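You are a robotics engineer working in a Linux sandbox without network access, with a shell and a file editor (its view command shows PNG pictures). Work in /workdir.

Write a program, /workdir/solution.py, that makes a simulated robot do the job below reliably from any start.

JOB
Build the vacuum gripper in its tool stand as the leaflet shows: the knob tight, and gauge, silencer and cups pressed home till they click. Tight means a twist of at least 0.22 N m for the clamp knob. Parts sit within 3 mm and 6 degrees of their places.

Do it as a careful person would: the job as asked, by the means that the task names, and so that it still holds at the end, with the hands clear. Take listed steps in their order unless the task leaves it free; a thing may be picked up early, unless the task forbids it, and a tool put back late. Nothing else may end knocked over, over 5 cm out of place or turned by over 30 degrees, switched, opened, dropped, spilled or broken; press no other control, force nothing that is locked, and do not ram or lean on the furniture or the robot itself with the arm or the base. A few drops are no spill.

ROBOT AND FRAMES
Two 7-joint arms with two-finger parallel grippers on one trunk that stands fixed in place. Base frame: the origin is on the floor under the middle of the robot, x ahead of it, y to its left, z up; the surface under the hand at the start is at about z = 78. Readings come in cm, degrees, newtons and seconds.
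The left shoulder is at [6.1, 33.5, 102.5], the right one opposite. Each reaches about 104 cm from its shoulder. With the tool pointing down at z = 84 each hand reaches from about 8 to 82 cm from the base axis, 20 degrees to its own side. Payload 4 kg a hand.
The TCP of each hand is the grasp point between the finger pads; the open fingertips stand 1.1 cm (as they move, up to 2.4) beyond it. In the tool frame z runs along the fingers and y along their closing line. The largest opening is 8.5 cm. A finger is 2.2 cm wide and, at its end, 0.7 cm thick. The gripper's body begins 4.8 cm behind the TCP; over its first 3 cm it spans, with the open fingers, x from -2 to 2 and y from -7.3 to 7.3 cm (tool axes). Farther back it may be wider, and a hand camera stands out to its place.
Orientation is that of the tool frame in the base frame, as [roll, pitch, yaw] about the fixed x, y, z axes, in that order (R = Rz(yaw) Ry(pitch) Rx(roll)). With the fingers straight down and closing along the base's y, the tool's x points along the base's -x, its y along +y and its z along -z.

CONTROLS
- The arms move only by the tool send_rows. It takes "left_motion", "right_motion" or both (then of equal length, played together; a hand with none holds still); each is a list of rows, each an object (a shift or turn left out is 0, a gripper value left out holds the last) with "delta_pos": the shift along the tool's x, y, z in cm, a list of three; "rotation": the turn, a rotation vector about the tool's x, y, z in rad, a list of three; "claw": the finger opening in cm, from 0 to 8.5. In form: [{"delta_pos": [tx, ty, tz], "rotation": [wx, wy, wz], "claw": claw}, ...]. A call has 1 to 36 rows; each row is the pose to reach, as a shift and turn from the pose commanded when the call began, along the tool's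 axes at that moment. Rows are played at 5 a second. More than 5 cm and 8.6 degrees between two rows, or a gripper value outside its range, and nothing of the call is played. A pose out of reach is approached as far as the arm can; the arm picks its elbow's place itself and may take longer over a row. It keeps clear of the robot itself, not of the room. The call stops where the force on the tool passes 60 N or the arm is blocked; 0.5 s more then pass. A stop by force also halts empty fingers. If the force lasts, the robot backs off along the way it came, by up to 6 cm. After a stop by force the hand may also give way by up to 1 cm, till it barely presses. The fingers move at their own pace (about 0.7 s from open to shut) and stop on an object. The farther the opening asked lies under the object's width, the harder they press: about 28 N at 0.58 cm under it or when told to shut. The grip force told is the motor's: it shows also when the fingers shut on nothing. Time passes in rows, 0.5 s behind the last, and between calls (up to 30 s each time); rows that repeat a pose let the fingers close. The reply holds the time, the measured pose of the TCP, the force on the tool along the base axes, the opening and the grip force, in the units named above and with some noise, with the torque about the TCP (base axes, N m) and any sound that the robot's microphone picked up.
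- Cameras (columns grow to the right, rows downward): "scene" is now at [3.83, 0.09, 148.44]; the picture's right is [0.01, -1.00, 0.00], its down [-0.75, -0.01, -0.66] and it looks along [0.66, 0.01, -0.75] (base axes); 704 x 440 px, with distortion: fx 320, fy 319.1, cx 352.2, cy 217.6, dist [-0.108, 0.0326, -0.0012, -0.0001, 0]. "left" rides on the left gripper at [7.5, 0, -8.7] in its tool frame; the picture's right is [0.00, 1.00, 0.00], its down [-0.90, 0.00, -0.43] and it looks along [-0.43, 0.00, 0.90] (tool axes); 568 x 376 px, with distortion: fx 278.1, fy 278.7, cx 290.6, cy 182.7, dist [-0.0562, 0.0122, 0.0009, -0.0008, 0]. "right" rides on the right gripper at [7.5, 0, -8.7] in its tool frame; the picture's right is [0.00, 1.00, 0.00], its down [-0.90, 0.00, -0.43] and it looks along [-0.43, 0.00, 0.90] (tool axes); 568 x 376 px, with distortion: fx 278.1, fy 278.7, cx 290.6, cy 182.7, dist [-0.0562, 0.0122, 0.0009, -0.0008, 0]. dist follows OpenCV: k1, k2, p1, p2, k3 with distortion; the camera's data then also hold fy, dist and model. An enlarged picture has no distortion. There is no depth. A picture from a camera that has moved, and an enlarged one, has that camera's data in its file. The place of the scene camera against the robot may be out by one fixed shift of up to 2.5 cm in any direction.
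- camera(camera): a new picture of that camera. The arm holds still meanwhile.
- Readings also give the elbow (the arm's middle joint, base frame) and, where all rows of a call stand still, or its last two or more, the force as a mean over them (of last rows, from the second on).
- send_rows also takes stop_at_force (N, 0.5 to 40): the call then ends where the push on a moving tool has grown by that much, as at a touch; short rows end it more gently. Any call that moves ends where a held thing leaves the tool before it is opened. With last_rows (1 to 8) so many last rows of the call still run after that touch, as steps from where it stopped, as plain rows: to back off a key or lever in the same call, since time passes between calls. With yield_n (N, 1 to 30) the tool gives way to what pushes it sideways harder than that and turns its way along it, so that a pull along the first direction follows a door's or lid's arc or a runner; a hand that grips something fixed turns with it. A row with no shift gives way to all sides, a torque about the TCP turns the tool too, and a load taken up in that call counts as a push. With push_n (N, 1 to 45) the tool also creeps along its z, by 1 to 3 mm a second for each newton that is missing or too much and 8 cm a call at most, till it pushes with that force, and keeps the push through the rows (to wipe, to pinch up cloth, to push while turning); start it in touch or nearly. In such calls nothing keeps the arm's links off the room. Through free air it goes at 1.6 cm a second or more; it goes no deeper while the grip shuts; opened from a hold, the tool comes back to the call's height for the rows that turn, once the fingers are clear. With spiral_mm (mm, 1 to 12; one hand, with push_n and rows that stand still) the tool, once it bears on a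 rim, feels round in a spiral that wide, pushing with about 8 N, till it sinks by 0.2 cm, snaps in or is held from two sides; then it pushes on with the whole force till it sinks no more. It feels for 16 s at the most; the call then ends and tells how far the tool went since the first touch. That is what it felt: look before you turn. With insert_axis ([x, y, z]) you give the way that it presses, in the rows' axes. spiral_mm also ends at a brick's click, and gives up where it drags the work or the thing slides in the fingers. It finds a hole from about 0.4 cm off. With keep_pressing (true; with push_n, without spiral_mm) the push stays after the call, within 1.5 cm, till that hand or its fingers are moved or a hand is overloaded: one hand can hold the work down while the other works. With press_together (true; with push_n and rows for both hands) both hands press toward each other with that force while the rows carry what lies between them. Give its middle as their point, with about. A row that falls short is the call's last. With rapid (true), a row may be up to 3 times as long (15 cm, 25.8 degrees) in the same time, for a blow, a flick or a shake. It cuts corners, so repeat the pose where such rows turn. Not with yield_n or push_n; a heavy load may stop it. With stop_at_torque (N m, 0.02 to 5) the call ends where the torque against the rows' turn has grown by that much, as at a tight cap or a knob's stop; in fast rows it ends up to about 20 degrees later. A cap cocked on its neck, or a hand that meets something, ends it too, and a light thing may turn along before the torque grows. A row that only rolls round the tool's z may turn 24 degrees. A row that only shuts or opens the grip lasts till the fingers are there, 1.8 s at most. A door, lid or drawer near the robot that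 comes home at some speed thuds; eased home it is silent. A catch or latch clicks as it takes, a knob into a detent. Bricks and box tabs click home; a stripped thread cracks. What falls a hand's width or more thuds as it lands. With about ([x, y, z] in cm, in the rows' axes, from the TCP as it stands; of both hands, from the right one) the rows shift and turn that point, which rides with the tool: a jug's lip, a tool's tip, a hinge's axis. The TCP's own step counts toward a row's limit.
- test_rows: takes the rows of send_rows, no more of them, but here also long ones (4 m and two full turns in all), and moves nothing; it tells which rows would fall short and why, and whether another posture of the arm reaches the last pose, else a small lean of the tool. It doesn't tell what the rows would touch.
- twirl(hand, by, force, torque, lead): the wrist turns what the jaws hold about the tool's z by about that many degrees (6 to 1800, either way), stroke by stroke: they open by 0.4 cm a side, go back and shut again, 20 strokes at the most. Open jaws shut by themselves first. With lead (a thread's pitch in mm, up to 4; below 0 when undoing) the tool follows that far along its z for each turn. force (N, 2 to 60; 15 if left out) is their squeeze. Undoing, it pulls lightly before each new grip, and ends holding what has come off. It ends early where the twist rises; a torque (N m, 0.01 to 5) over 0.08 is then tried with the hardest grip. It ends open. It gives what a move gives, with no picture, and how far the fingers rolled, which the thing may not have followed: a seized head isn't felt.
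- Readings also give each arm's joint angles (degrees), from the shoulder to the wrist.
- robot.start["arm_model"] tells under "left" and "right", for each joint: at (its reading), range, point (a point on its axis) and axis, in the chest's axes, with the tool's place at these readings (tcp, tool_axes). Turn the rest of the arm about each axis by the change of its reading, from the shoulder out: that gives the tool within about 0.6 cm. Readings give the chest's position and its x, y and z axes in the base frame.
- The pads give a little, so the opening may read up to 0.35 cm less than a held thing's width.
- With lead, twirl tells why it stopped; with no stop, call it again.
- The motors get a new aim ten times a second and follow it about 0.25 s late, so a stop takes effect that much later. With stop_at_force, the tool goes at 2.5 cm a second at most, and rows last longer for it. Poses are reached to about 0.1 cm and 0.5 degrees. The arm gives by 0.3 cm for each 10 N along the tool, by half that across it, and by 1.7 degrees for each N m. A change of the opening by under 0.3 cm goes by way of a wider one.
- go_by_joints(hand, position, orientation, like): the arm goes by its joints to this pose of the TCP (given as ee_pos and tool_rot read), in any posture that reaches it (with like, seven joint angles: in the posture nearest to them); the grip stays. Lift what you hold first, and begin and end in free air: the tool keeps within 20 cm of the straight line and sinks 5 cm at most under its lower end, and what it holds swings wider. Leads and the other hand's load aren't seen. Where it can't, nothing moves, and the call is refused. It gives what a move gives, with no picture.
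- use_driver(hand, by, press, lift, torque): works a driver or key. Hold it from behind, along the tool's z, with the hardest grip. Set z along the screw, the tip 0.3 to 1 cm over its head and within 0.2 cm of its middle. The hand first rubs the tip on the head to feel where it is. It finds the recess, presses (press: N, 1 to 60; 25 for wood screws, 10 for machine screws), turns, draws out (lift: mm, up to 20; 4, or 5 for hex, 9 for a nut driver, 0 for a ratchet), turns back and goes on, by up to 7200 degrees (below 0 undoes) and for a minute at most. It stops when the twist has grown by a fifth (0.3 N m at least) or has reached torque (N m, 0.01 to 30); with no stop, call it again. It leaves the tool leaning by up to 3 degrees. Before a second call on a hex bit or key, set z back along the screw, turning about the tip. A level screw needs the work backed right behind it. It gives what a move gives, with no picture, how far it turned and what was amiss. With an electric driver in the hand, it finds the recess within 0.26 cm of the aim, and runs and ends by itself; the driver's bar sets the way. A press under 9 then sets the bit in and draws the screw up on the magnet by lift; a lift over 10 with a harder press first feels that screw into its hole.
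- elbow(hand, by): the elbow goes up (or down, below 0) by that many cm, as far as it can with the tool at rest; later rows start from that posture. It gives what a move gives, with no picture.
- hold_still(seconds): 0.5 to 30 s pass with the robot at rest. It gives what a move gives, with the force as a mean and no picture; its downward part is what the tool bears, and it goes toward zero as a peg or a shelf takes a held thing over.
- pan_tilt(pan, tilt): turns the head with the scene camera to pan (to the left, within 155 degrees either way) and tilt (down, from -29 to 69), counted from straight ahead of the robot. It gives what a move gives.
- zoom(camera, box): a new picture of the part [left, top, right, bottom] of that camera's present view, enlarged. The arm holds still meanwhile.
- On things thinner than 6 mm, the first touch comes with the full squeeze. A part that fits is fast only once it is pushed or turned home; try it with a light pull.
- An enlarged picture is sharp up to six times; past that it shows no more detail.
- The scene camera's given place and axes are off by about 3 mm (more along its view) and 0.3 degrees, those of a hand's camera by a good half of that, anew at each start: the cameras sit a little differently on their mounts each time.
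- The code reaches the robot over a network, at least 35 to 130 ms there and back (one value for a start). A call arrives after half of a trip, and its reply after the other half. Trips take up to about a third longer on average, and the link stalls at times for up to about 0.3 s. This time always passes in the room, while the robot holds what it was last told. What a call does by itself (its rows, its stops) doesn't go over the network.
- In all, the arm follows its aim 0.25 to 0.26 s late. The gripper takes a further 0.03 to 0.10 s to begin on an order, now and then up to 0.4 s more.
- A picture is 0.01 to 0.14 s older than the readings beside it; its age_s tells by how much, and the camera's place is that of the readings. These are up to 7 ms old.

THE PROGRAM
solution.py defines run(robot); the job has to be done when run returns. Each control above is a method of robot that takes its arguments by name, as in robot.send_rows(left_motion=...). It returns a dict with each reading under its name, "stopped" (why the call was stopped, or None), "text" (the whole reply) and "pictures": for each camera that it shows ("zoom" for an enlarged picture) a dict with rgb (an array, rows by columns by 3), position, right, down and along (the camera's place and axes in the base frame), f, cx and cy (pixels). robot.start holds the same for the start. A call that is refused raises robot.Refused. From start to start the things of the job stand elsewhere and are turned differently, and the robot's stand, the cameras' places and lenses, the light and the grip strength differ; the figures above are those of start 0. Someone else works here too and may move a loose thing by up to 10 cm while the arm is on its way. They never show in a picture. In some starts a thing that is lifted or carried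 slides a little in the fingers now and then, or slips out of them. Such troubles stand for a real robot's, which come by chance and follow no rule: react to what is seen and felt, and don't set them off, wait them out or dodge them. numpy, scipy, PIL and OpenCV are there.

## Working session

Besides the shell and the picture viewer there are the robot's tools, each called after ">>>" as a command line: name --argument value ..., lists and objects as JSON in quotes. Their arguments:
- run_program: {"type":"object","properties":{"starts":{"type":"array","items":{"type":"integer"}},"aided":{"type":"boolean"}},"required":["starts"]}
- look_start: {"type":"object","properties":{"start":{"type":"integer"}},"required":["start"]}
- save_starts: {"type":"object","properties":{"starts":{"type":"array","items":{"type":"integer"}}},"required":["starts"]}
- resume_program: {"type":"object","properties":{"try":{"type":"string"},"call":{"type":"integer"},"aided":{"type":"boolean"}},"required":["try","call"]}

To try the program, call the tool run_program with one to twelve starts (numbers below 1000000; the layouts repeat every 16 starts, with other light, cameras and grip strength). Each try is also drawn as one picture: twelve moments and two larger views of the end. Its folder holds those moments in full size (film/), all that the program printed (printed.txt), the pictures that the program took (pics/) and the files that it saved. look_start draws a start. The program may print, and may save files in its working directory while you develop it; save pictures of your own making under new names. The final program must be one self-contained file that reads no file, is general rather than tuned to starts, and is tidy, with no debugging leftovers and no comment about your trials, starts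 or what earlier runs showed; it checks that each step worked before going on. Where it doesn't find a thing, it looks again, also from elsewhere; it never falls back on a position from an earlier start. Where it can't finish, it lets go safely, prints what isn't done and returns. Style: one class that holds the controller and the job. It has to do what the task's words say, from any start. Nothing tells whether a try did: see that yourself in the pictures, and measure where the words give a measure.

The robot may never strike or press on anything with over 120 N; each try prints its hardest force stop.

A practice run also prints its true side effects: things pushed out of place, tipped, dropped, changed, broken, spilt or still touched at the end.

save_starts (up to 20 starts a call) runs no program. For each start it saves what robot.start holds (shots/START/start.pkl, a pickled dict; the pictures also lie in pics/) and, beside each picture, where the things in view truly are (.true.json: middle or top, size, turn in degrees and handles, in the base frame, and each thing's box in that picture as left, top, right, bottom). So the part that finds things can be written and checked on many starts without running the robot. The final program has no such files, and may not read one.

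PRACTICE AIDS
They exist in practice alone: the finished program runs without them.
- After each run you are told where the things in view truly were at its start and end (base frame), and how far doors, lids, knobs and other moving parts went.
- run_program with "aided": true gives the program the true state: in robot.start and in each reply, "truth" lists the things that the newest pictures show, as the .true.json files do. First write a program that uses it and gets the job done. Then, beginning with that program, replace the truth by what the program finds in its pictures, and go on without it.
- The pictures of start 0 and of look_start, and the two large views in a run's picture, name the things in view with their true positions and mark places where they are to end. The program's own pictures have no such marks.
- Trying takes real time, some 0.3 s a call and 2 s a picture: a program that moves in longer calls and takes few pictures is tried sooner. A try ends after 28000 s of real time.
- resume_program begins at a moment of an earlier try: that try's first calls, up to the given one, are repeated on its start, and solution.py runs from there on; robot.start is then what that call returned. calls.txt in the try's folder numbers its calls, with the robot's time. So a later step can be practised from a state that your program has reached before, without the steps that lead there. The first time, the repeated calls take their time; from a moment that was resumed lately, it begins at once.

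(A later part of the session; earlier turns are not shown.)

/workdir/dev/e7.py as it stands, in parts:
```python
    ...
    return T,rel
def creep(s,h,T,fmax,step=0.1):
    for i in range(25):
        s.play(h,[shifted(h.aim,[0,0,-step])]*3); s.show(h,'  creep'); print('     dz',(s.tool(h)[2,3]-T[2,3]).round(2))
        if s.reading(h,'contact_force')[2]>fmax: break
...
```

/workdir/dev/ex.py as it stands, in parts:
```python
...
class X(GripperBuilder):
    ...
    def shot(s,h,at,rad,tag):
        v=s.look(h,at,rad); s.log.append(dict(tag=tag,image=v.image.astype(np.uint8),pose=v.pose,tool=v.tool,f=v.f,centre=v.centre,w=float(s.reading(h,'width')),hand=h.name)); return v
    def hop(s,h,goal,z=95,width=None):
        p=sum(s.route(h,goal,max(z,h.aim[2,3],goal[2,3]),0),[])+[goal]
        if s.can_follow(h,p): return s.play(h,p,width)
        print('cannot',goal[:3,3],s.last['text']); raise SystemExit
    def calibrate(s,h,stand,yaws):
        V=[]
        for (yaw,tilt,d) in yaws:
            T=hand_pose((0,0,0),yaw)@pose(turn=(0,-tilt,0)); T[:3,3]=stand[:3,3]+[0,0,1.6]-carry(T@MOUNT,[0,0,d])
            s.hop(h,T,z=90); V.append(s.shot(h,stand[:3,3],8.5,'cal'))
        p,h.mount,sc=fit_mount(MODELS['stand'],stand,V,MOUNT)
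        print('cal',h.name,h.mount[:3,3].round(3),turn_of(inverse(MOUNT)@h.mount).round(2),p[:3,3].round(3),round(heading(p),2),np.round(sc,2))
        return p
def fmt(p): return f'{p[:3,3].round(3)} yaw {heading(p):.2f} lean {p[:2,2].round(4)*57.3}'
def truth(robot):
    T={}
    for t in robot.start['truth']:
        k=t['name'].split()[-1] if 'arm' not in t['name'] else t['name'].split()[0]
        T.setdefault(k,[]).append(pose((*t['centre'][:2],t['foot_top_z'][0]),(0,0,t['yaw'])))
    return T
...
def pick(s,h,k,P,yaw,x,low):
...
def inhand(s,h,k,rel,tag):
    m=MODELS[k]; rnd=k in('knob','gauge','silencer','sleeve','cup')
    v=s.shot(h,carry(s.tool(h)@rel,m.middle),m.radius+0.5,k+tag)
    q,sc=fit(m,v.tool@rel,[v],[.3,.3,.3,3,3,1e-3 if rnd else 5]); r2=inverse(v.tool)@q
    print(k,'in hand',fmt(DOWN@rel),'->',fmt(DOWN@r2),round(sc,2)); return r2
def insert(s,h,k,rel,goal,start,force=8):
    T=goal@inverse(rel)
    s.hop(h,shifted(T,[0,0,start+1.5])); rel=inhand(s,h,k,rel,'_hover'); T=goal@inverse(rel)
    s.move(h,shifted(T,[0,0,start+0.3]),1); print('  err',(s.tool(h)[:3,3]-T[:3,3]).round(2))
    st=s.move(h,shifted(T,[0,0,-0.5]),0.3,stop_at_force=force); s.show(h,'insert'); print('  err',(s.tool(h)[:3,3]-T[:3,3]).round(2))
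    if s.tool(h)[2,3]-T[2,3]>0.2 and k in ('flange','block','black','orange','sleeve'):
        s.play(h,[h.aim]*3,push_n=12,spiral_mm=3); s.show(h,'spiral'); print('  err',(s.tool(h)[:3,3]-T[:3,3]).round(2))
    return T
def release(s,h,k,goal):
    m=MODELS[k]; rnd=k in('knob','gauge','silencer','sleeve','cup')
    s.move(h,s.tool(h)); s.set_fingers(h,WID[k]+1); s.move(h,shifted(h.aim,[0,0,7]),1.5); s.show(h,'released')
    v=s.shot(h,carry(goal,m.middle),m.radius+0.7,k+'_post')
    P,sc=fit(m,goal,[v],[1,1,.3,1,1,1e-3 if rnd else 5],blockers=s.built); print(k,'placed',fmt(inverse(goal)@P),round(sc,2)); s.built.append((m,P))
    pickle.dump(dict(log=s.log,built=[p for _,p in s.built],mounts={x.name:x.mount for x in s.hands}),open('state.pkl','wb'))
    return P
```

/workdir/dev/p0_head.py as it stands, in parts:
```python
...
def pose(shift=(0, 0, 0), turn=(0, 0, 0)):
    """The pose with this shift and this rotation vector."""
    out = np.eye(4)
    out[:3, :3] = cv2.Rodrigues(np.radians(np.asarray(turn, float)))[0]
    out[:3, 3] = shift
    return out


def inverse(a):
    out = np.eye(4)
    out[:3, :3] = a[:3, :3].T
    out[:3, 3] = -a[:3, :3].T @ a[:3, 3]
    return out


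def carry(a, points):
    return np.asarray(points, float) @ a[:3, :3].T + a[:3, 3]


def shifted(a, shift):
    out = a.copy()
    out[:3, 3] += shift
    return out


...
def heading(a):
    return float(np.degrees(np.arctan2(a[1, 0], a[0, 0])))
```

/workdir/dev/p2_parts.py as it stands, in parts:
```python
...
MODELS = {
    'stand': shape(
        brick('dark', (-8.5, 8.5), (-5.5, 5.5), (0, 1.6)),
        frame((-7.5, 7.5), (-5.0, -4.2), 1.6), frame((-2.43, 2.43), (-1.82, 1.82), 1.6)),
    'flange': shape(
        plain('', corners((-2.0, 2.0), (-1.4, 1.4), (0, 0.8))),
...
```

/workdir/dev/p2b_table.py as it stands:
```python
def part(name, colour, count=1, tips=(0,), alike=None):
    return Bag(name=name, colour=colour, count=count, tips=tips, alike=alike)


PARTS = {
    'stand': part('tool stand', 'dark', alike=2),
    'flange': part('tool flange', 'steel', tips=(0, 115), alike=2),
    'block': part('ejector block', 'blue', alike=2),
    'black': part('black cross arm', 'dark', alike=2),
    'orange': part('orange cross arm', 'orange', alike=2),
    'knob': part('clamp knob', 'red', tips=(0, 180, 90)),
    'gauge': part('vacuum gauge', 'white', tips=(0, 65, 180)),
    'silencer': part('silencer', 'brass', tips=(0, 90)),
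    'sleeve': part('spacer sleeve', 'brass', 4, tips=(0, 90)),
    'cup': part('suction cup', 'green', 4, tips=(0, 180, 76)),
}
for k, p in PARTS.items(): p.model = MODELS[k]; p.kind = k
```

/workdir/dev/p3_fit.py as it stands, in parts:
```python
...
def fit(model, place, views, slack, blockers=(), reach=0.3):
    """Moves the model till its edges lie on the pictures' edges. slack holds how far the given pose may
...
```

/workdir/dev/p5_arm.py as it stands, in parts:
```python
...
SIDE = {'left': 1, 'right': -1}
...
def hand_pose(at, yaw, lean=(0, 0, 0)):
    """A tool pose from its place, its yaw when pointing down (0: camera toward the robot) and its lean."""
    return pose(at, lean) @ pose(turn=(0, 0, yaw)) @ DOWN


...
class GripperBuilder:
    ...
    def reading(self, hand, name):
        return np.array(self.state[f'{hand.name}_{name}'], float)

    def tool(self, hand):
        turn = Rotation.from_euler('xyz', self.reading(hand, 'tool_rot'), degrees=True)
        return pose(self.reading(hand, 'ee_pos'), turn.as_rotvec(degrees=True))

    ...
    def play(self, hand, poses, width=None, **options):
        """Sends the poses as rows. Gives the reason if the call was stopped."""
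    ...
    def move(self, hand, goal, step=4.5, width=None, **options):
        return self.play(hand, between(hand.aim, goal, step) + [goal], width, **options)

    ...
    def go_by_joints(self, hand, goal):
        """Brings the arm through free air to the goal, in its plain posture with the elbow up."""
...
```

```bash
cd /workdir/runs/014_start14; cut -c1-330 printed.txt | head -120
```

```text
cal right [ 7.711  0.03  -9.061] [ 0.19 -0.16 -0.12] [59.019 10.882 78.063] 45.79 [0.74 0.94 0.72 0.91 0.92]
cal left [ 7.524 -0.054 -9.226] [ 0.13  0.18 -0.17] [59.027 10.888 77.995] 45.62 [0.87 0.98 0.95 0.92 0.93]
flange seen [47.413 29.295 78.277] yaw -156.91 lean [-0.02292  0.01146] 0.97
[39] down: t=58.0 [47.41 29.3  83.56] [-179.9    0.1   23.2] F [0.2 0.  0.7] M [-0.01 -0.04  0.02] w 2.83 0.0  
[40] shut: t=59.1 [47.41 29.3  83.57] [-179.9    0.1   23.2] F [0.4 0.5 0.5] M [0.01 0.02 0.  ] w 0.79 25.5  
[41] lift: t=60.5 [47.51 29.36 86.52] [-179.9    0.1   23.2] F [ 0.8  0.2 -0.6] M [ 0.03  0.03 -0.02] w 0.79 26.1  
flange in hand [-0.01   0.015 -5.293] yaw -0.11 lean [ 0.1146  -0.12033] -> [-0.016 -0.017 -5.192] yaw 0.22 lean [0.49278 0.41256] 0.91
  err [ 0.12 -0.03  1.11]
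[46] insert: t=67.5 [59.06 10.91 83.97] [179.7   0.5  45.4] F [-2.6 -0.2  6.2] M [0.14 0.09 0.  ] w 0.79 25.8  
  err [ 0.01 -0.02 -0.02]
[49] released: t=71.2 [59.03 10.95 90.98] [179.6   0.6  45.4] F [0.1 0.5 0.1] M [0.02 0.03 0.03] w 1.82 0.1  
flange placed [ 0.008  0.008 -0.078] yaw 0.20 lean [ 0.41829 -0.16617] 1.0
block seen [46.861 44.811 78.506] yaw -82.65 lean [ 0.00573 -0.05157] 0.98
[55] down: t=80.2 [46.74 44.8  81.37] [-179.8    0.1  -82.9] F [-0.1  0.1 -0.5] M [-0.02 -0.02 -0.03] w 4.6 0.1  
[56] shut: t=81.4 [46.78 44.81 81.4 ] [-179.7    0.1  -82.9] F [-0.1 -0.2  1.7] M [-0.17 -0.12 -0.02] w 3.41 25.6  
[57] lift: t=82.8 [46.97 44.76 84.4 ] [-179.9    0.1  -82.4] F [ 1.1  0.7 -2. ] M [-0.02  0.04  0.02] w 3.41 25.8  
block in hand [-0.014 -0.065 -2.895] yaw -179.75 lean [ 0.04584 -0.30369] -> [-0.016 -0.013 -2.903] yaw -179.77 lean [-0.1146  -0.41256] 0.9
  err [ 0.15 -0.01  5.73]
[62] insert: t=95.2 [59.   10.86 83.22] [-179.7    0.    45.8] F [-0.1  0.4 -1.4] M [0.05 0.02 0.01] w 3.41 26.0 stopped in row 22 (left hand): the force on the tool changed by as much as was asked; the commanded pose now lies on the row's line, as far along as the tool got 
  err [-0.04  0.02  0.12]
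[65] released: t=98.9 [59.02 10.78 90.3 ] [-179.8   -0.1   45.8] F [-0.3  0.4  0.3] M [ 0.01 -0.05  0.03] w 4.35 0.1  
block placed [-0.03   0.012  0.094] yaw 0.16 lean [ 0.3438  -0.02865] 0.99
black seen [71.908 19.12  78.061] yaw -87.30 lean [0.      0.00573] 0.93
[71] down: t=108.1 [71.96 19.07 80.57] [179.9  -0.2 -87.4] F [-0.7 -1.   0.5] M [ 0.02 -0.02 -0.02] w 3.36 0.1  
[72] shut: t=109.1 [71.95 19.07 80.56] [179.9  -0.2 -87.4] F [ 0.4 -0.1  0.2] M [-0.04  0.02  0.06] w 2.19 25.7  
[73] lift: t=110.6 [71.97 19.   83.55] [-180.    -0.2  -87.4] F [ 0.8  0.3 -1.3] M [ 0.   -0.01  0.  ] w 2.19 25.7  
black in hand [ 0.06   0.035 -2.499] yaw -179.90 lean [-0.19482  0.09741] -> [ 0.093  0.474 -2.552] yaw -177.12 lean [-0.06303 -0.64749] 0.3
  err [0.09 0.33 3.26]
[78] insert: t=118.2 [59.45 10.97 88.01] [-179.5    0.1  -91.7] F [-1.3  0.   0.1] M [ 0.    0.   -0.04] w 0.0 21.4 stopped in row 5 (left hand): the force on the tool changed by as much as was asked; the commanded pose now lies on the row's line, as far along as the tool got 
  err [0.01 0.21 2.85]
[79] push: t=119.5 [59.55 10.93 87.99] [-179.4    0.   -91.7] F [-1.9  1.1  8.2] M [ 0.    0.09 -0.04] w 0.0 20.6  
  err [0.11 0.17 2.83]
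[80] spiral: t=129.2 [59.89 10.72 87.41] [-179.4    0.   -91.7] F [-0.1 -0.5  0.2] M [-0.03  0.01  0.  ] w 0.0 20.8 stopped in row 3 (left hand): it sank and bears again, or is held from two sides; the commanded pose is now the measured one {'the left tool went since the first touch': [0.35, -0.18, -0.57]}
  err [ 0.45 -0.04  2.25]
[81] insert: t=130.5 [59.96 10.68 87.43] [-179.3    0.   -91.7] F [ 0.2  0.5 -0.3] M [ 0.02  0.01 -0.03] w 0.0 21.1 stopped in row 4 (left hand): the force on the tool changed by as much as was asked; the commanded pose now lies on the row's line, as far along as the tool got 
  err [ 0.52 -0.08  2.27]
[82] push: t=131.9 [59.98 10.68 87.43] [-179.1   -0.1  -91.7] F [-2.   0.1  8.8] M [ 0.    0.1  -0.02] w 0.0 20.9  
  err [ 0.54 -0.08  2.27]
[83] spiral: t=148.7 [59.8  10.73 87.45] [-178.6   -0.2  -92.3] F [ 3.6 -0.4  8.6] M [-0.05 -0.01  0.  ] w 0.0 20.9  {'the left tool went since the first touch': [-0.17, 0.04, 0.04]}
  err [ 0.36 -0.03  2.29]
[84] insert: t=150.0 [59.88 10.68 87.44] [-178.7   -0.2  -91.4] F [-0.3  1.1  0.2] M [-0.02  0.01 -0.02] w 0.0 20.9 stopped in row 4 (left hand): the force on the tool changed by as much as was asked; the commanded pose now lies on the row's line, as far along as the tool got 
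  err [ 0.44 -0.08  2.28]
[85] push: t=151.3 [59.92 10.64 87.44] [-178.5   -0.2  -91.4] F [-1.1  1.5  7.7] M [0.03 0.1  0.  ] w 0.0 21.1  
  err [ 0.48 -0.12  2.28]
[86] spiral: t=168.1 [60.   10.66 87.41] [-178.1   -0.3  -90.4] F [-0.5  1.9  8.9] M [ 0.06  0.03 -0.01] w 0.0 20.9  {'the left tool went since the first touch': [0.08, 0.02, 0.0]}
  err [ 0.56 -0.1   2.25]
[87] insert: t=169.4 [59.94 10.6  87.42] [-178.6   -0.1  -91.8] F [-0.1  0.   0.7] M [0.01 0.   0.01] w 0.0 20.9 stopped in row 4 (left hand): the force on the tool changed by as much as was asked; the commanded pose now lies on the row's line, as far along as the tool got 
  err [ 0.5  -0.16  2.26]
[88] push: t=170.8 [59.96 10.59 87.41] [-178.9   -0.3  -91.8] F [-0.5  1.5  9. ] M [ 0.03  0.02 -0.01] w 0.0 21.0  
  err [ 0.52 -0.17  2.25]
[89] spiral: t=187.6 [59.95 10.53 87.41] [-178.4   -0.1  -92.4] F [2.3 2.7 7.2] M [ 0.05 -0.02 -0.05] w 0.0 21.6  {'the left tool went since the first touch': [0.02, -0.04, 0.0]}
  err [ 0.51 -0.23  2.25]
[92] released: t=192.0 [59.81 10.53 94.13] [-179.     0.1  -91.9] F [-0.8 -0.4  0.7] M [0.01 0.01 0.01] w 3.2 0.0  
black placed [-0.013  0.047 -0.033] yaw -0.70 lean [-0.08022 -0.04584] 0.08
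orange seen [60.304 38.863 78.422] yaw 98.17 lean [ 0.      -0.01146] 0.89
[98] down: t=198.5 [60.72 35.91 81.11] [179.9  -0.2 -81.6] F [ 0.9  1.  -1.3] M [0.   0.   0.02] w 3.39 0.0  
[99] shut: t=199.5 [60.7  35.93 81.2 ] [179.9  -0.2 -81.6] F [ 0.5  0.  -0.3] M [0.   0.01 0.01] w 2.2 25.5  
[100] lift: t=200.8 [60.71 35.92 84.22] [-180.     0.1  -81.6] F [ 0.1 -0.1 -1.6] M [-0.04  0.02  0.01] w 2.2 26.2  
orange in hand [ 2.969 -0.041 -2.767] yaw -0.23 lean [-0.21201  0.10314] -> [ 2.965 -0.038 -2.921] yaw -0.10 lean [2.65299 0.14325] 0.89
  err [ 0.01 -0.03  3.29]
[105] insert: t=210.7 [62.16 10.91 85.46] [179.8   2.8   0.2] F [-0.1  0.3  0.9] M [0.01 0.01 0.01] w 2.2 26.1 stopped in row 14 (left hand): the force on the tool changed by as much as was asked; the commanded pose now lies on the row's line, as far along as the tool got 
  err [0.02 0.04 0.08]
[108] released: t=214.4 [62.24 10.84 92.56] [179.8   2.8   0.2] F [ 0.  -0.1 -0.1] M [0.   0.03 0.  ] w 3.23 0.0  
orange placed [ 0.015 -0.003 -0.063] yaw -0.03 lean [-0.57873 -0.08022] 0.92
KNOB
knob seen [50.346 -4.077 78.532] yaw -105.00 lean [0.00573 0.00573] 0.94
[116] down: t=227.3 [50.31 -4.11 81.41] [180.    0.1  90.1] F [0.  0.6 0.6] M [-0.01  0.01  0.  ] w 4.62 0.1  
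[117] shut: t=228.3 [50.32 -4.11 81.43] [179.9   0.1  90.1] F [0.1 0.4 0.8] M [-0.02  0.01  0.02] w 3.39 26.1  
[118] lift: t=229.8 [50.37 -4.04 84.36] [179.9   0.1  90.1] F [ 0.  -0.2  0.2] M [ 0.01 -0.02  0.03] w 3.39 25.8  
knob in hand [-0.038  0.021 -2.898] yaw -15.10 lean [0.09168 0.10314] -> [ 0.03  0.06 -2.96] yaw -15.13 lean [-2.58996 -0.54435] 0.75
  err [0.02 0.03 1.87]
[123] insert: t=236.7 [59.04 10.82 87.74] [-179.3   -2.6   90. ] F [-0.8  0.1  0.9] M [-0.01  0.01 -0.03] w 3.39 25.8 stopped in row 7 (right hand): the force on the tool changed by as much as was asked; the commanded pose now lies on the row's line, as far along as the tool got 
  err [0.04 0.05 0.78]
[125] twirl: t=287.9 [59.1  10.61 87.67] [179.9   2.7 -90.1] F [ 0.   0.4 -1.1] M [ 0.01  0.   -0.01] w 5.09 0.0  {'fingers rolled': 720.0, 'strokes': 5}
clock: 287.9
left_ee_pos: [37.84, 47.09, 104.02]
left_tool_rot: [179.7, 0.0, -29.9]
left_contact_force: [0.2, 0.7, 0.2]
left_mean force: [-0.17, 0.18, -0.09]
left_moment: [0.02, 0.0, -0.01]
left_width: 3.23
left_gripper_force: 0.1
left_joint angles: [-17.2, 6.5, 7.9, 100.7, -1.1, 73.1, 55.3]
left_elbow: [10.45, 34.86, 144.18]
right_ee_pos: [59.1, 10.61, 87.67]
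right_tool_rot: [179.9, 2.7, -90.1]
right_contact_force: [0.0, 0.4, -1.1]
right_mean force: [0.0, -0.13, -0.25]
right_moment: [0.01, 0.0, -0.01]
right_width: 5.09
right_gripper_force: 0.0
right_joint angles: [42.1, 60.8, 13.6, 37.6, -14.
[58.918 10.931 84.622] yaw 74.75 lean [ 0.64176 -4.56108] 0.7399414661038899
[127] twirl: t=348.6 [59.11 10.71 87.73] [179.7   2.3 -90.6] F [-0.2  0.1 -0.1] M [ 0.01 -0.03 -0.03] w 5.09 0.1  {'fingers rolled': 720.0, 'strokes': 5}
clock: 348.6
left_ee_pos: [37.84, 47.09, 104.02]
left_tool_rot: [179.7, 0.0, -29.9]
left_contact_force: [-0.1, 0.4, 0.1]
left_mean force: [-0.06, -0.03, 0.11]
left_moment: [0.01, 0.0, 0.0]
left_width: 3.23
left_gripper_force: 0.1
left_joint angles: [-17.2, 6.5, 7.9, 100.7, -1.1, 73.1, 55.3]
left_elbow: [10.45, 34.86, 144.18]
right_ee_pos: [59.11, 10.71, 87.73]
right_tool_rot: [179.7, 2.3, -90.6]
right_contact_force: [-0.2, 0.1, -0.1]
right_mean force: [0.1, 0.01, 0.16]
right_moment: [0.01, -0.03, -0.03]
right_width: 5.09
right_gripper_force: 0.1
right_joint angles: [42.5, 61.4, 14.7, 36.4, -15
[58.931 10.986 84.309] yaw 74.22 lean [ 0.52143 -4.13133] 0.7362118670655332
[129] twirl: t=409.4 [59.04 10.69 87.85] [-179.7    2.9  -90.7] F [ 0.3  0.2 -0.5] M [-0.04  0.01  0.01] w 5.04 0.0  {'fingers rolled': 720.0, 'strokes': 5}
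clock: 409.4
left_ee_pos: [37.84, 47.09, 104.02]
left_tool_rot: [179.7, 0.0, -29.9]
left_contact_force: [-0.2, -0.8, -0.3]
left_mean force: [0.08, -0.04, 0.11]
left_moment: [0.01, -0.02, 0.03]
```

View /workdir/runs/014_start14/film.png

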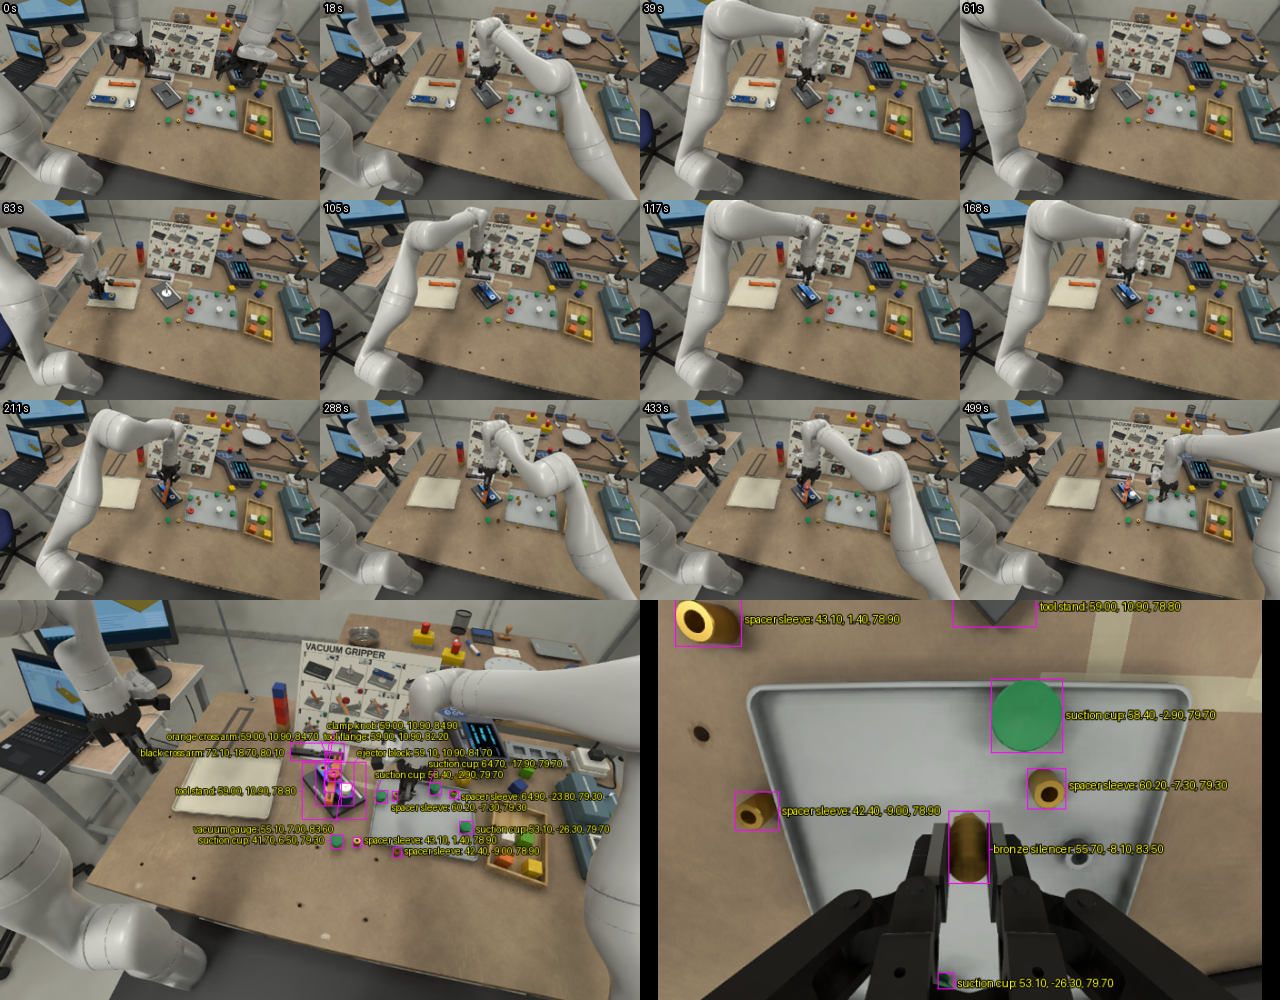

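```bash
cd /workdir/runs/014_start14; grep -v "^left_\|^right_\|^clock" printed.txt | cut -c1-420 | sed -n '76,140p' | sed 's/stopped in row \([0-9]*\) ([a-z]* hand): the force on the tool changed.*/STOP\1/'; grep -n "twirl" calls.txt | cut -c1-200; sed -n 70,80p calls.txt | cut -c1-200
```

```text
[127] twirl: t=348.6 [59.11 10.71 87.73] [179.7   2.3 -90.6] F [-0.2  0.1 -0.1] M [ 0.01 -0.03 -0.03] w 5.09 0.1  {'fingers rolled': 720.0, 'strokes': 5}
[58.931 10.986 84.309] yaw 74.22 lean [ 0.52143 -4.13133] 0.7362118670655332
[129] twirl: t=409.4 [59.04 10.69 87.85] [-179.7    2.9  -90.7] F [ 0.3  0.2 -0.5] M [-0.04  0.01  0.01] w 5.04 0.0  {'fingers rolled': 720.0, 'strokes': 5}
[58.945 10.956 84.108] yaw 74.15 lean [ 0.31515 -4.51524] 0.7006891451661793
[131] twirl: t=432.7 [59.01 10.73 87.89] [-177.8   -1.7   38.8] F [-0.6  0.3 -0.9] M [-0.02  0.01  0.02] w 4.96 0.0 the twist at the wrist rose to the torque asked for {'fingers rolled': 41.0, 'strokes': 3}
[59.008 10.856 84.913] yaw -156.28 lean [ 1.73619 -0.68187] 0.17867002927445955
GAUGE
gauge seen [ 53.117 -18.623  78.416] yaw 2.00 lean [-0.      -0.01146] 1.0
[139] down: t=441.5 [ 53.04 -18.58  83.39] [179.8   0.   89.9] F [ 0.5 -0.5  0.6] M [-0.01  0.    0.01] w 4.35 0.1  
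[140] shut: t=442.5 [ 53.05 -18.57  83.4 ] [179.8   0.   89.9] F [ 0.8 -0.1 -0.4] M [-0.02 -0.02 -0.01] w 3.18 25.8  
[141] lift: t=444.0 [ 53.03 -18.58  86.39] [-179.8    0.1   90. ] F [-0.6  0.7 -0.8] M [ 0.   -0.03 -0.01] w 3.18 24.7  
gauge in hand [ 0.053  0.05  -4.984] yaw 92.10 lean [0.01146 0.20055] -> [ 0.01   0.009 -4.925] yaw 92.10 lean [-0.0573   0.64749] 0.89
  err [-0.01 -0.07  1.35]
[146] insert: t=450.8 [55.11  6.84 86.65] [179.3  -0.2  89.8] F [1.2 2.  0.1] M [ 0.02 -0.06 -0.08] w 3.18 26.2 STOP7
  err [ 0.07 -0.    0.13]
[147]   creep: t=452.0 [55.06  6.88 86.65] [179.3  -0.1  89.8] F [ 3.6 -0.2  0.5] M [-0.07 -0.09 -0.06] w 3.18 25.6  
     dz 0.13
[148]   creep: t=453.1 [55.06  6.88 86.65] [179.3  -0.1  89.9] F [ 0.5 -0.6  2.5] M [-0.04 -0.01 -0.04] w 3.18 25.8  
     dz 0.13
[149]   creep: t=454.3 [55.06  6.89 86.65] [179.3  -0.1  89.9] F [ 0.3 -0.4  4. ] M [ 0.   -0.01 -0.02] w 3.18 26.0  
     dz 0.13
[150]   creep: t=455.5 [55.06  6.89 86.64] [179.3  -0.2  89.9] F [-0.1 -1.3  5.5] M [-0.04 -0.01 -0.04] w 3.18 25.4  
     dz 0.12
[151]   creep: t=456.6 [55.06  6.9  86.64] [179.3  -0.2  89.9] F [-0.8 -1.3  5.9] M [ 0.   -0.03 -0.05] w 3.18 25.6  
     dz 0.12
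[152]   creep: t=457.8 [55.07  6.91 86.63] [179.2  -0.2  89.9] F [-1.2 -2.1  8.2] M [ 0.01 -0.04 -0.02] w 3.18 25.9  
     dz 0.11
[153]   creep: t=459.0 [55.07  6.92 86.63] [179.2  -0.3  89.8] F [-1.8 -3.3  9. ] M [-0.01 -0.02 -0.01] w 3.18 26.0  
     dz 0.11
[154]   creep: t=460.2 [55.06  6.9  86.61] [179.   -0.4  89.9] F [-1.4 -1.3 10. ] M [ 0.01 -0.08 -0.05] w 3.18 26.3  
     dz 0.09
[155]   creep: t=461.3 [55.08  6.91 86.61] [179.1  -0.4  89.9] F [-2.5 -1.2 11.1] M [-0.02 -0.04 -0.01] w 3.18 25.6  
     dz 0.09
[156]   creep: t=462.5 [55.07  6.9  86.6 ] [178.9  -0.4  89.9] F [-1.8 -2.4 11.1] M [ 0.01 -0.09 -0.04] w 3.18 25.6  
     dz 0.08
[157]   creep: t=463.7 [55.03  6.88 86.58] [178.9  -0.4  89.9] F [-2.3 -2.4 12.9] M [ 0.01 -0.04 -0.06] w 3.18 26.6  
     dz 0.06
[158]   creep: t=464.9 [55.    6.86 86.53] [179.   -0.3  89.9] F [-3.7 -4.3 14.9] M [-0.04 -0.01 -0.02] w 3.18 25.5  
     dz 0.01
[159]   creep: t=466.1 [55.01  6.85 86.51] [179.   -0.4  89.9] F [-4.3 -4.4 15.4] M [-0.07 -0.02  0.  ] w 3.18 25.8  
     dz -0.01
[160]   creep: t=467.3 [55.    6.85 86.5 ] [179.   -0.3  89.9] F [-5.1 -5.6 17.2] M [-0.1   0.06 -0.02] w 3.18 25.8  
     dz -0.02
[161]   creep: t=468.4 [54.99  6.85 86.49] [179.1  -0.3  89.9] F [-5.5 -5.5 19.1] M [-0.07  0.09 -0.04] w 3.18 25.9  
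     dz -0.03
[162]   creep: t=469.6 [54.97  6.83 86.46] [179.1  -0.3  89.9] F [-5.2 -6.7 20.8] M [-0.12  0.1   0.02] w 3.18 25.4  
     dz -0.06
[163]   creep: t=470.8 [54.96  6.82 86.43] [179.2  -0.2  90. ] F [-7.2 -6.6 20.1] M [-0.14  0.14  0.  ] w 3.18 25.3  
     dz -0.09
[164]   creep: t=471.9 [54.95  6.81 86.39] [179.2  -0.2  89.9] F [-6.9 -8.1 20.2] M [-0.14  0.12  0.02] w 3.18 26.3  
     dz -0.13
[165]   creep: t=473.1 [54.95  6.84 86.28] [179.2  -0.2  90. ] F [-7.  -6.9 20.4] M [-0.14  0.1   0.02] w 3.18 25.9  
     dz -0.24
[166]   creep: t=474.3 [54.94  6.9  86.02] [179.1  -0.3  90. ] F [-6.7 -6.  19.5] M [-0.09  0.01 -0.02] w 3.18 25.9  
     dz -0.5
[167]   creep: t=475.4 [54.94  6.9  85.98] [179.1  -0.2  89.9] F [-7.  -7.1 22.6] M [-0.16  0.11 -0.03] w 3.18 25.7  
     dz -0.54
[168]   creep: t=476.6 [54.92  6.87 85.92] [179.1  -0.3  90. ] F [-6.5 -6.2 19.7] M [-0.11  0.03  0.  ] w 3.18 26.0  
     dz -0.6
[169]   creep: t=477.8 [54.91  6.9  85.78] [179.   -0.3  90. ] F [-7.1 -4.8 20.3] M [-0.06  0.01 -0.01] w 3.16 26.0  
     dz -0.74
[170]   creep: t=478.9 [54.9   6.9  85.66] [179.   -0.3  90. ] F [-7.7 -5.1 20.5] M [-0.1   0.   -0.02] w 3.16 25.7  
     dz -0.86
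[171]   creep: t=480.1 [54.89  6.89 85.63] [179.   -0.3  90. ] F [-6.9 -6.  19.9] M [-0.08 -0.02 -0.02] w 3.16 25.8  
     dz -0.89
125:125 287.9 s twirl
127:127 348.6 s twirl
129:129 409.4 s twirl
131:131 432.7 s twirl
70 106.3 s send_rows
71 108.1 s send_rows
72 109.1 s send_rows
73 110.6 s send_rows
74 110.8 s test_rows
75 112.9 s send_rows
76 113.0 s zoom
77 116.6 s send_rows
78 118.2 s send_rows
79 119.5 s send_rows
80 129.2 s send_rows
```

```bash
cd /workdir/dev
python3 - <<'E'
s=open('e7.py').read()
a=s.index("def creep"); 
head=s[:a]
body='''
def odd(s):
    return [l for l in s.state['text'].split('\\n') if not l.startswith(('left_','right_','clock','chest','head pan'))]
def creep(s,h,T,fmax,step=0.1):
    for i in range(22):
        s.play(h,[shifted(h.aim,[0,0,-step])]*3); print('   dz',(s.tool(h)[2,3]-T[2,3]).round(2),s.reading(h,'mean force'),s.reading(h,'width'),odd(s),[k for k in s.state if not k.startswith(('left_','right_','clock','chest','head pan','text','pictures','stopped','truth'))])
        if s.reading(h,'contact_force')[2]>fmax: break
def run(robot):
    np.set_printoptions(suppress=True)
    s=X(robot); s.log=[]; T=truth(robot); L,R=s.hands
    for hand in s.hands:
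        side=SIDE[hand.name]; s.go_by_joints(hand,hand_pose((38,47*side,104),70*side))
    stand=s.calibrate(L,T['stand'][0],[(0,15,28),(60,0,19),(150,0,19),(240,0,19),(240,-15,30)])
    s.built=[]
    def host(k):
        P=T[k][0]; s.hop(L,hand_pose(P[:3,3]+[0,0,12],180)); v=s.shot(L,P[:3,3],8,k)
        P,sc=fit(MODELS[k],P,[v],[1,1,.01,.1,.1,5]); print(k,fmt(P),sc); return P
    B=host('block'); O=host('orange')
    def snap(k,P,low,at):
        print(k.upper()); rel=pick(s,L,k,P,180,0,low); goal=pose(at,(0,0,heading(P))); Tt=goal@inverse(rel)
        s.hop(L,shifted(Tt,[0,0,2])); inhand(s,L,k,rel,'h'); s.move(L,shifted(Tt,[0,0,0.8]),0.3,stop_at_force=5); print(odd(s)); creep(s,L,Tt,17)
        s.move(L,s.tool(L))
        for i in range(6):
            s.play(L,[shifted(L.aim,[0,0,0.1])]*3); print('   pull',(s.tool(L)[2,3]-Tt[2,3]).round(2),s.reading(L,'mean force'),odd(s))
        s.move(L,shifted(L.aim,[0,0,-0.6])); release(s,L,k,goal)
    snap('silencer',T['silencer'][0],2.0,carry(B,[5.6,0,1.4]))
    snap('gauge',T['gauge'][0],2.7,carry(B,[-5.6,0,1.4]))
    sl=sorted(T['sleeve'],key=lambda p:p[0,3]); cu=sorted(T['cup'],key=lambda p:p[0,3])
    P=sl[0]; print('SLEEVE'); rel=pick(s,L,'sleeve',P,180,0,0.4); goal=pose(carry(O,[7.2,0,1.4]),(0,0,heading(P)))
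    insert(s,L,'sleeve',rel,goal,2.8); release(s,L,'sleeve',goal)
    snap('cup',cu[0],0.8,carry(O,[7.2,0,3.2]))
'''
open('e10.py','w').write(head+body)
E
cat p0_head.py p1_shapes.py p2_parts.py p2b_table.py p3_fit.py p5_arm.py ex.py e10.py > ../solution.py; python3 -c "import ast;ast.parse(open('/workdir/solution.py').read())"
```

```text
(no output)
```

>>> run_program --starts '[14]' --aided true

```text
start 14: the program ran to its end; ended at 206 s after 158 calls; force stops 0; side effects: none; picture: runs/015_start14/film.png
truly, at the start (base frame, cm): tool stand middle [59.0, 10.9, 78.8], turned 46.0 degrees; tool flange middle [47.4, 29.3, 81.8], turned -157.0 degrees; ejector block middle [46.8, 44.8, 79.9], turned -83.0 degrees; black cross arm middle [71.9, 19.2, 80.1], turned -87.0 degrees; orange cross arm middle [60.3, 38.9, 80.5], turned 98.0 degrees; spacer sleeve middle [42.4, -9.0, 78.9], turned 167.0 degrees; spacer sleeve middle [43.1, 1.4, 78.9], turned -110.0 degrees; spacer sleeve middle [64.9, -23.8, 79.3], turned -20.0 degrees; spacer sleeve middle [60.2, -7.3, 79.3], turned 175.0 degrees; clamp knob middle [50.3, -4.1, 79.3], turned -105.0 degrees; vacuum gauge middle [53.1, -18.6, 80.4], turned 2.0 degrees; bronze silencer middle [55.7, -8.1, 80.5], turned 106.0 degrees; suction cup middle [58.4, -2.9, 79.7], turned 96.0 degrees; suction cup middle [41.7, 6.5, 79.3], turned -163.0 degrees; suction cup middle [64.7, -17.9, 79.7], turned -57.0 degrees; suction cup middle [53.1, -26.3, 79.7], turned 37.0 degrees
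truly, at the end (base frame, cm): tool stand middle [59.0, 10.9, 78.8], turned 46.0 degrees; tool flange middle [47.5, 29.3, 81.8], turned -157.0 degrees; ejector block middle [46.7, 44.9, 79.9], turned -84.0 degrees; black cross arm middle [71.9, 19.2, 80.1], turned -87.0 degrees; orange cross arm middle [60.3, 39.0, 80.5], turned 98.0 degrees; spacer sleeve middle [59.2, 46.1, 80.7], turned 168.0 degrees; spacer sleeve middle [43.1, 1.4, 78.9], turned -110.0 degrees; spacer sleeve middle [64.9, -23.8, 79.3], turned -20.0 degrees; spacer sleeve middle [60.2, -7.3, 79.3], turned 175.0 degrees; clamp knob middle [50.3, -4.1, 79.3], turned -105.0 degrees; vacuum gauge middle [46.1, 50.4, 81.9], turned 2.0 degrees; bronze silencer middle [47.3, 39.3, 82.0], turned 105.0 degrees; suction cup middle [58.4, -2.9, 79.7], turned 96.0 degrees; suction cup middle [59.2, 46.1, 83.0], turned -164.0 degrees; suction cup middle [64.7, -17.9, 79.7], turned -57.0 degrees; suction cup middle [53.1, -26.3, 79.7], turned 37.0 degrees
0.36 0.04 2.93] 3.11 ["left joints allow a turn about the tool's z of: [200.0, -230.0]", 'heard: snap'] ["left joints allow a turn about the tool's z of", 'heard']
   dz 0.01 [-0.36  0.07  4.38] 3.11 ["left joints allow a turn about the tool's z of: [200.0, -230.0]"] ["left joints allow a turn about the tool's z of"]
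   dz 0.01 [-0.94  0.07  6.46] 3.11 ["left joints allow a turn about the tool's z of: [200.0, -230.0]"] ["left joints allow a turn about the tool's z of"]
   dz 0.01 [-1.19 -1.23  7.49] 3.11 ["left joints allow a turn about the tool's z of: [200.0, -230.0]"] ["left joints allow a turn about the tool's z of"]
   dz 0.01 [-0.39  0.45  8.57] 3.11 ["left joints allow a turn about the tool's z of: [200.0, -230.0]"] ["left joints allow a turn about the tool's z of"]
   dz 0.01 [-2.66 -0.2  10.88] 3.11 ["left joints allow a turn about the tool's z of: [200.0, -230.0]"] ["left joints allow a turn about the tool's z of"]
   dz 0.01 [-1.84  0.15 11.91] 3.11 ["left joints allow a turn about the tool's z of: [200.0, -230.0]"] ["left joints allow a turn about the tool's z of"]
   dz 0.02 [-1.82 -0.23 14.12] 3.11 ["left joints allow a turn about the tool's z of: [200.0, -230.0]"] ["left joints allow a turn about the tool's z of"]
   dz 0.01 [-2.63 -0.4  15.47] 3.14 ["left joints allow a turn about the tool's z of: [200.0, -230.0]"] ["left joints allow a turn about the tool's z of"]
   dz 0.01 [-1.34  0.39 16.2 ] 3.14 ["left joints allow a turn about the tool's z of: [200.0, -230.0]"] ["left joints allow a turn about the tool's z of"]
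   dz 0.01 [-1.4   0.22 17.83] 3.14 ["left joints allow a turn about the tool's z of: [200.0, -230.0]"] ["left joints allow a turn about the tool's z of"]
   pull 0.02 [1.57 0.91 6.51] ["left joints allow a turn about the tool's z of: [200.0, -230.0]"]
   pull 0.02 [0.95 0.19 3.85] ["left joints allow a turn about the tool's z of: [200.0, -230.0]"]
   pull 0.02 [0.9  0.14 2.59] ["left joints allow a turn about the tool's z of: [200.0, -230.0]"]
   pull 0.03 [0.61 0.23 1.04] ["left joints allow a turn about the tool's z of: [200.0, -230.0]"]
   pull 0.08 [ 0.18  0.   -0.74] ["left joints allow a turn about the tool's z of: [200.0, -230.0]"]
   pull 0.14 [ 0.02 -0.05 -0.89] ["left joints allow a turn about the tool's z of: [200.0, -230.0]"]
[157] released: t=205.7 [59.36 46.09 91.73] [179.9  -0.1  -0.2] F [ 0.7  0.1 -0.2] M [ 0.    0.   -0.03] w 4.32 0.1  
cup placed [ 0.054 -0.09   0.032] yaw -0.00 lean [-0.23493 -0.00573] 0.97
```

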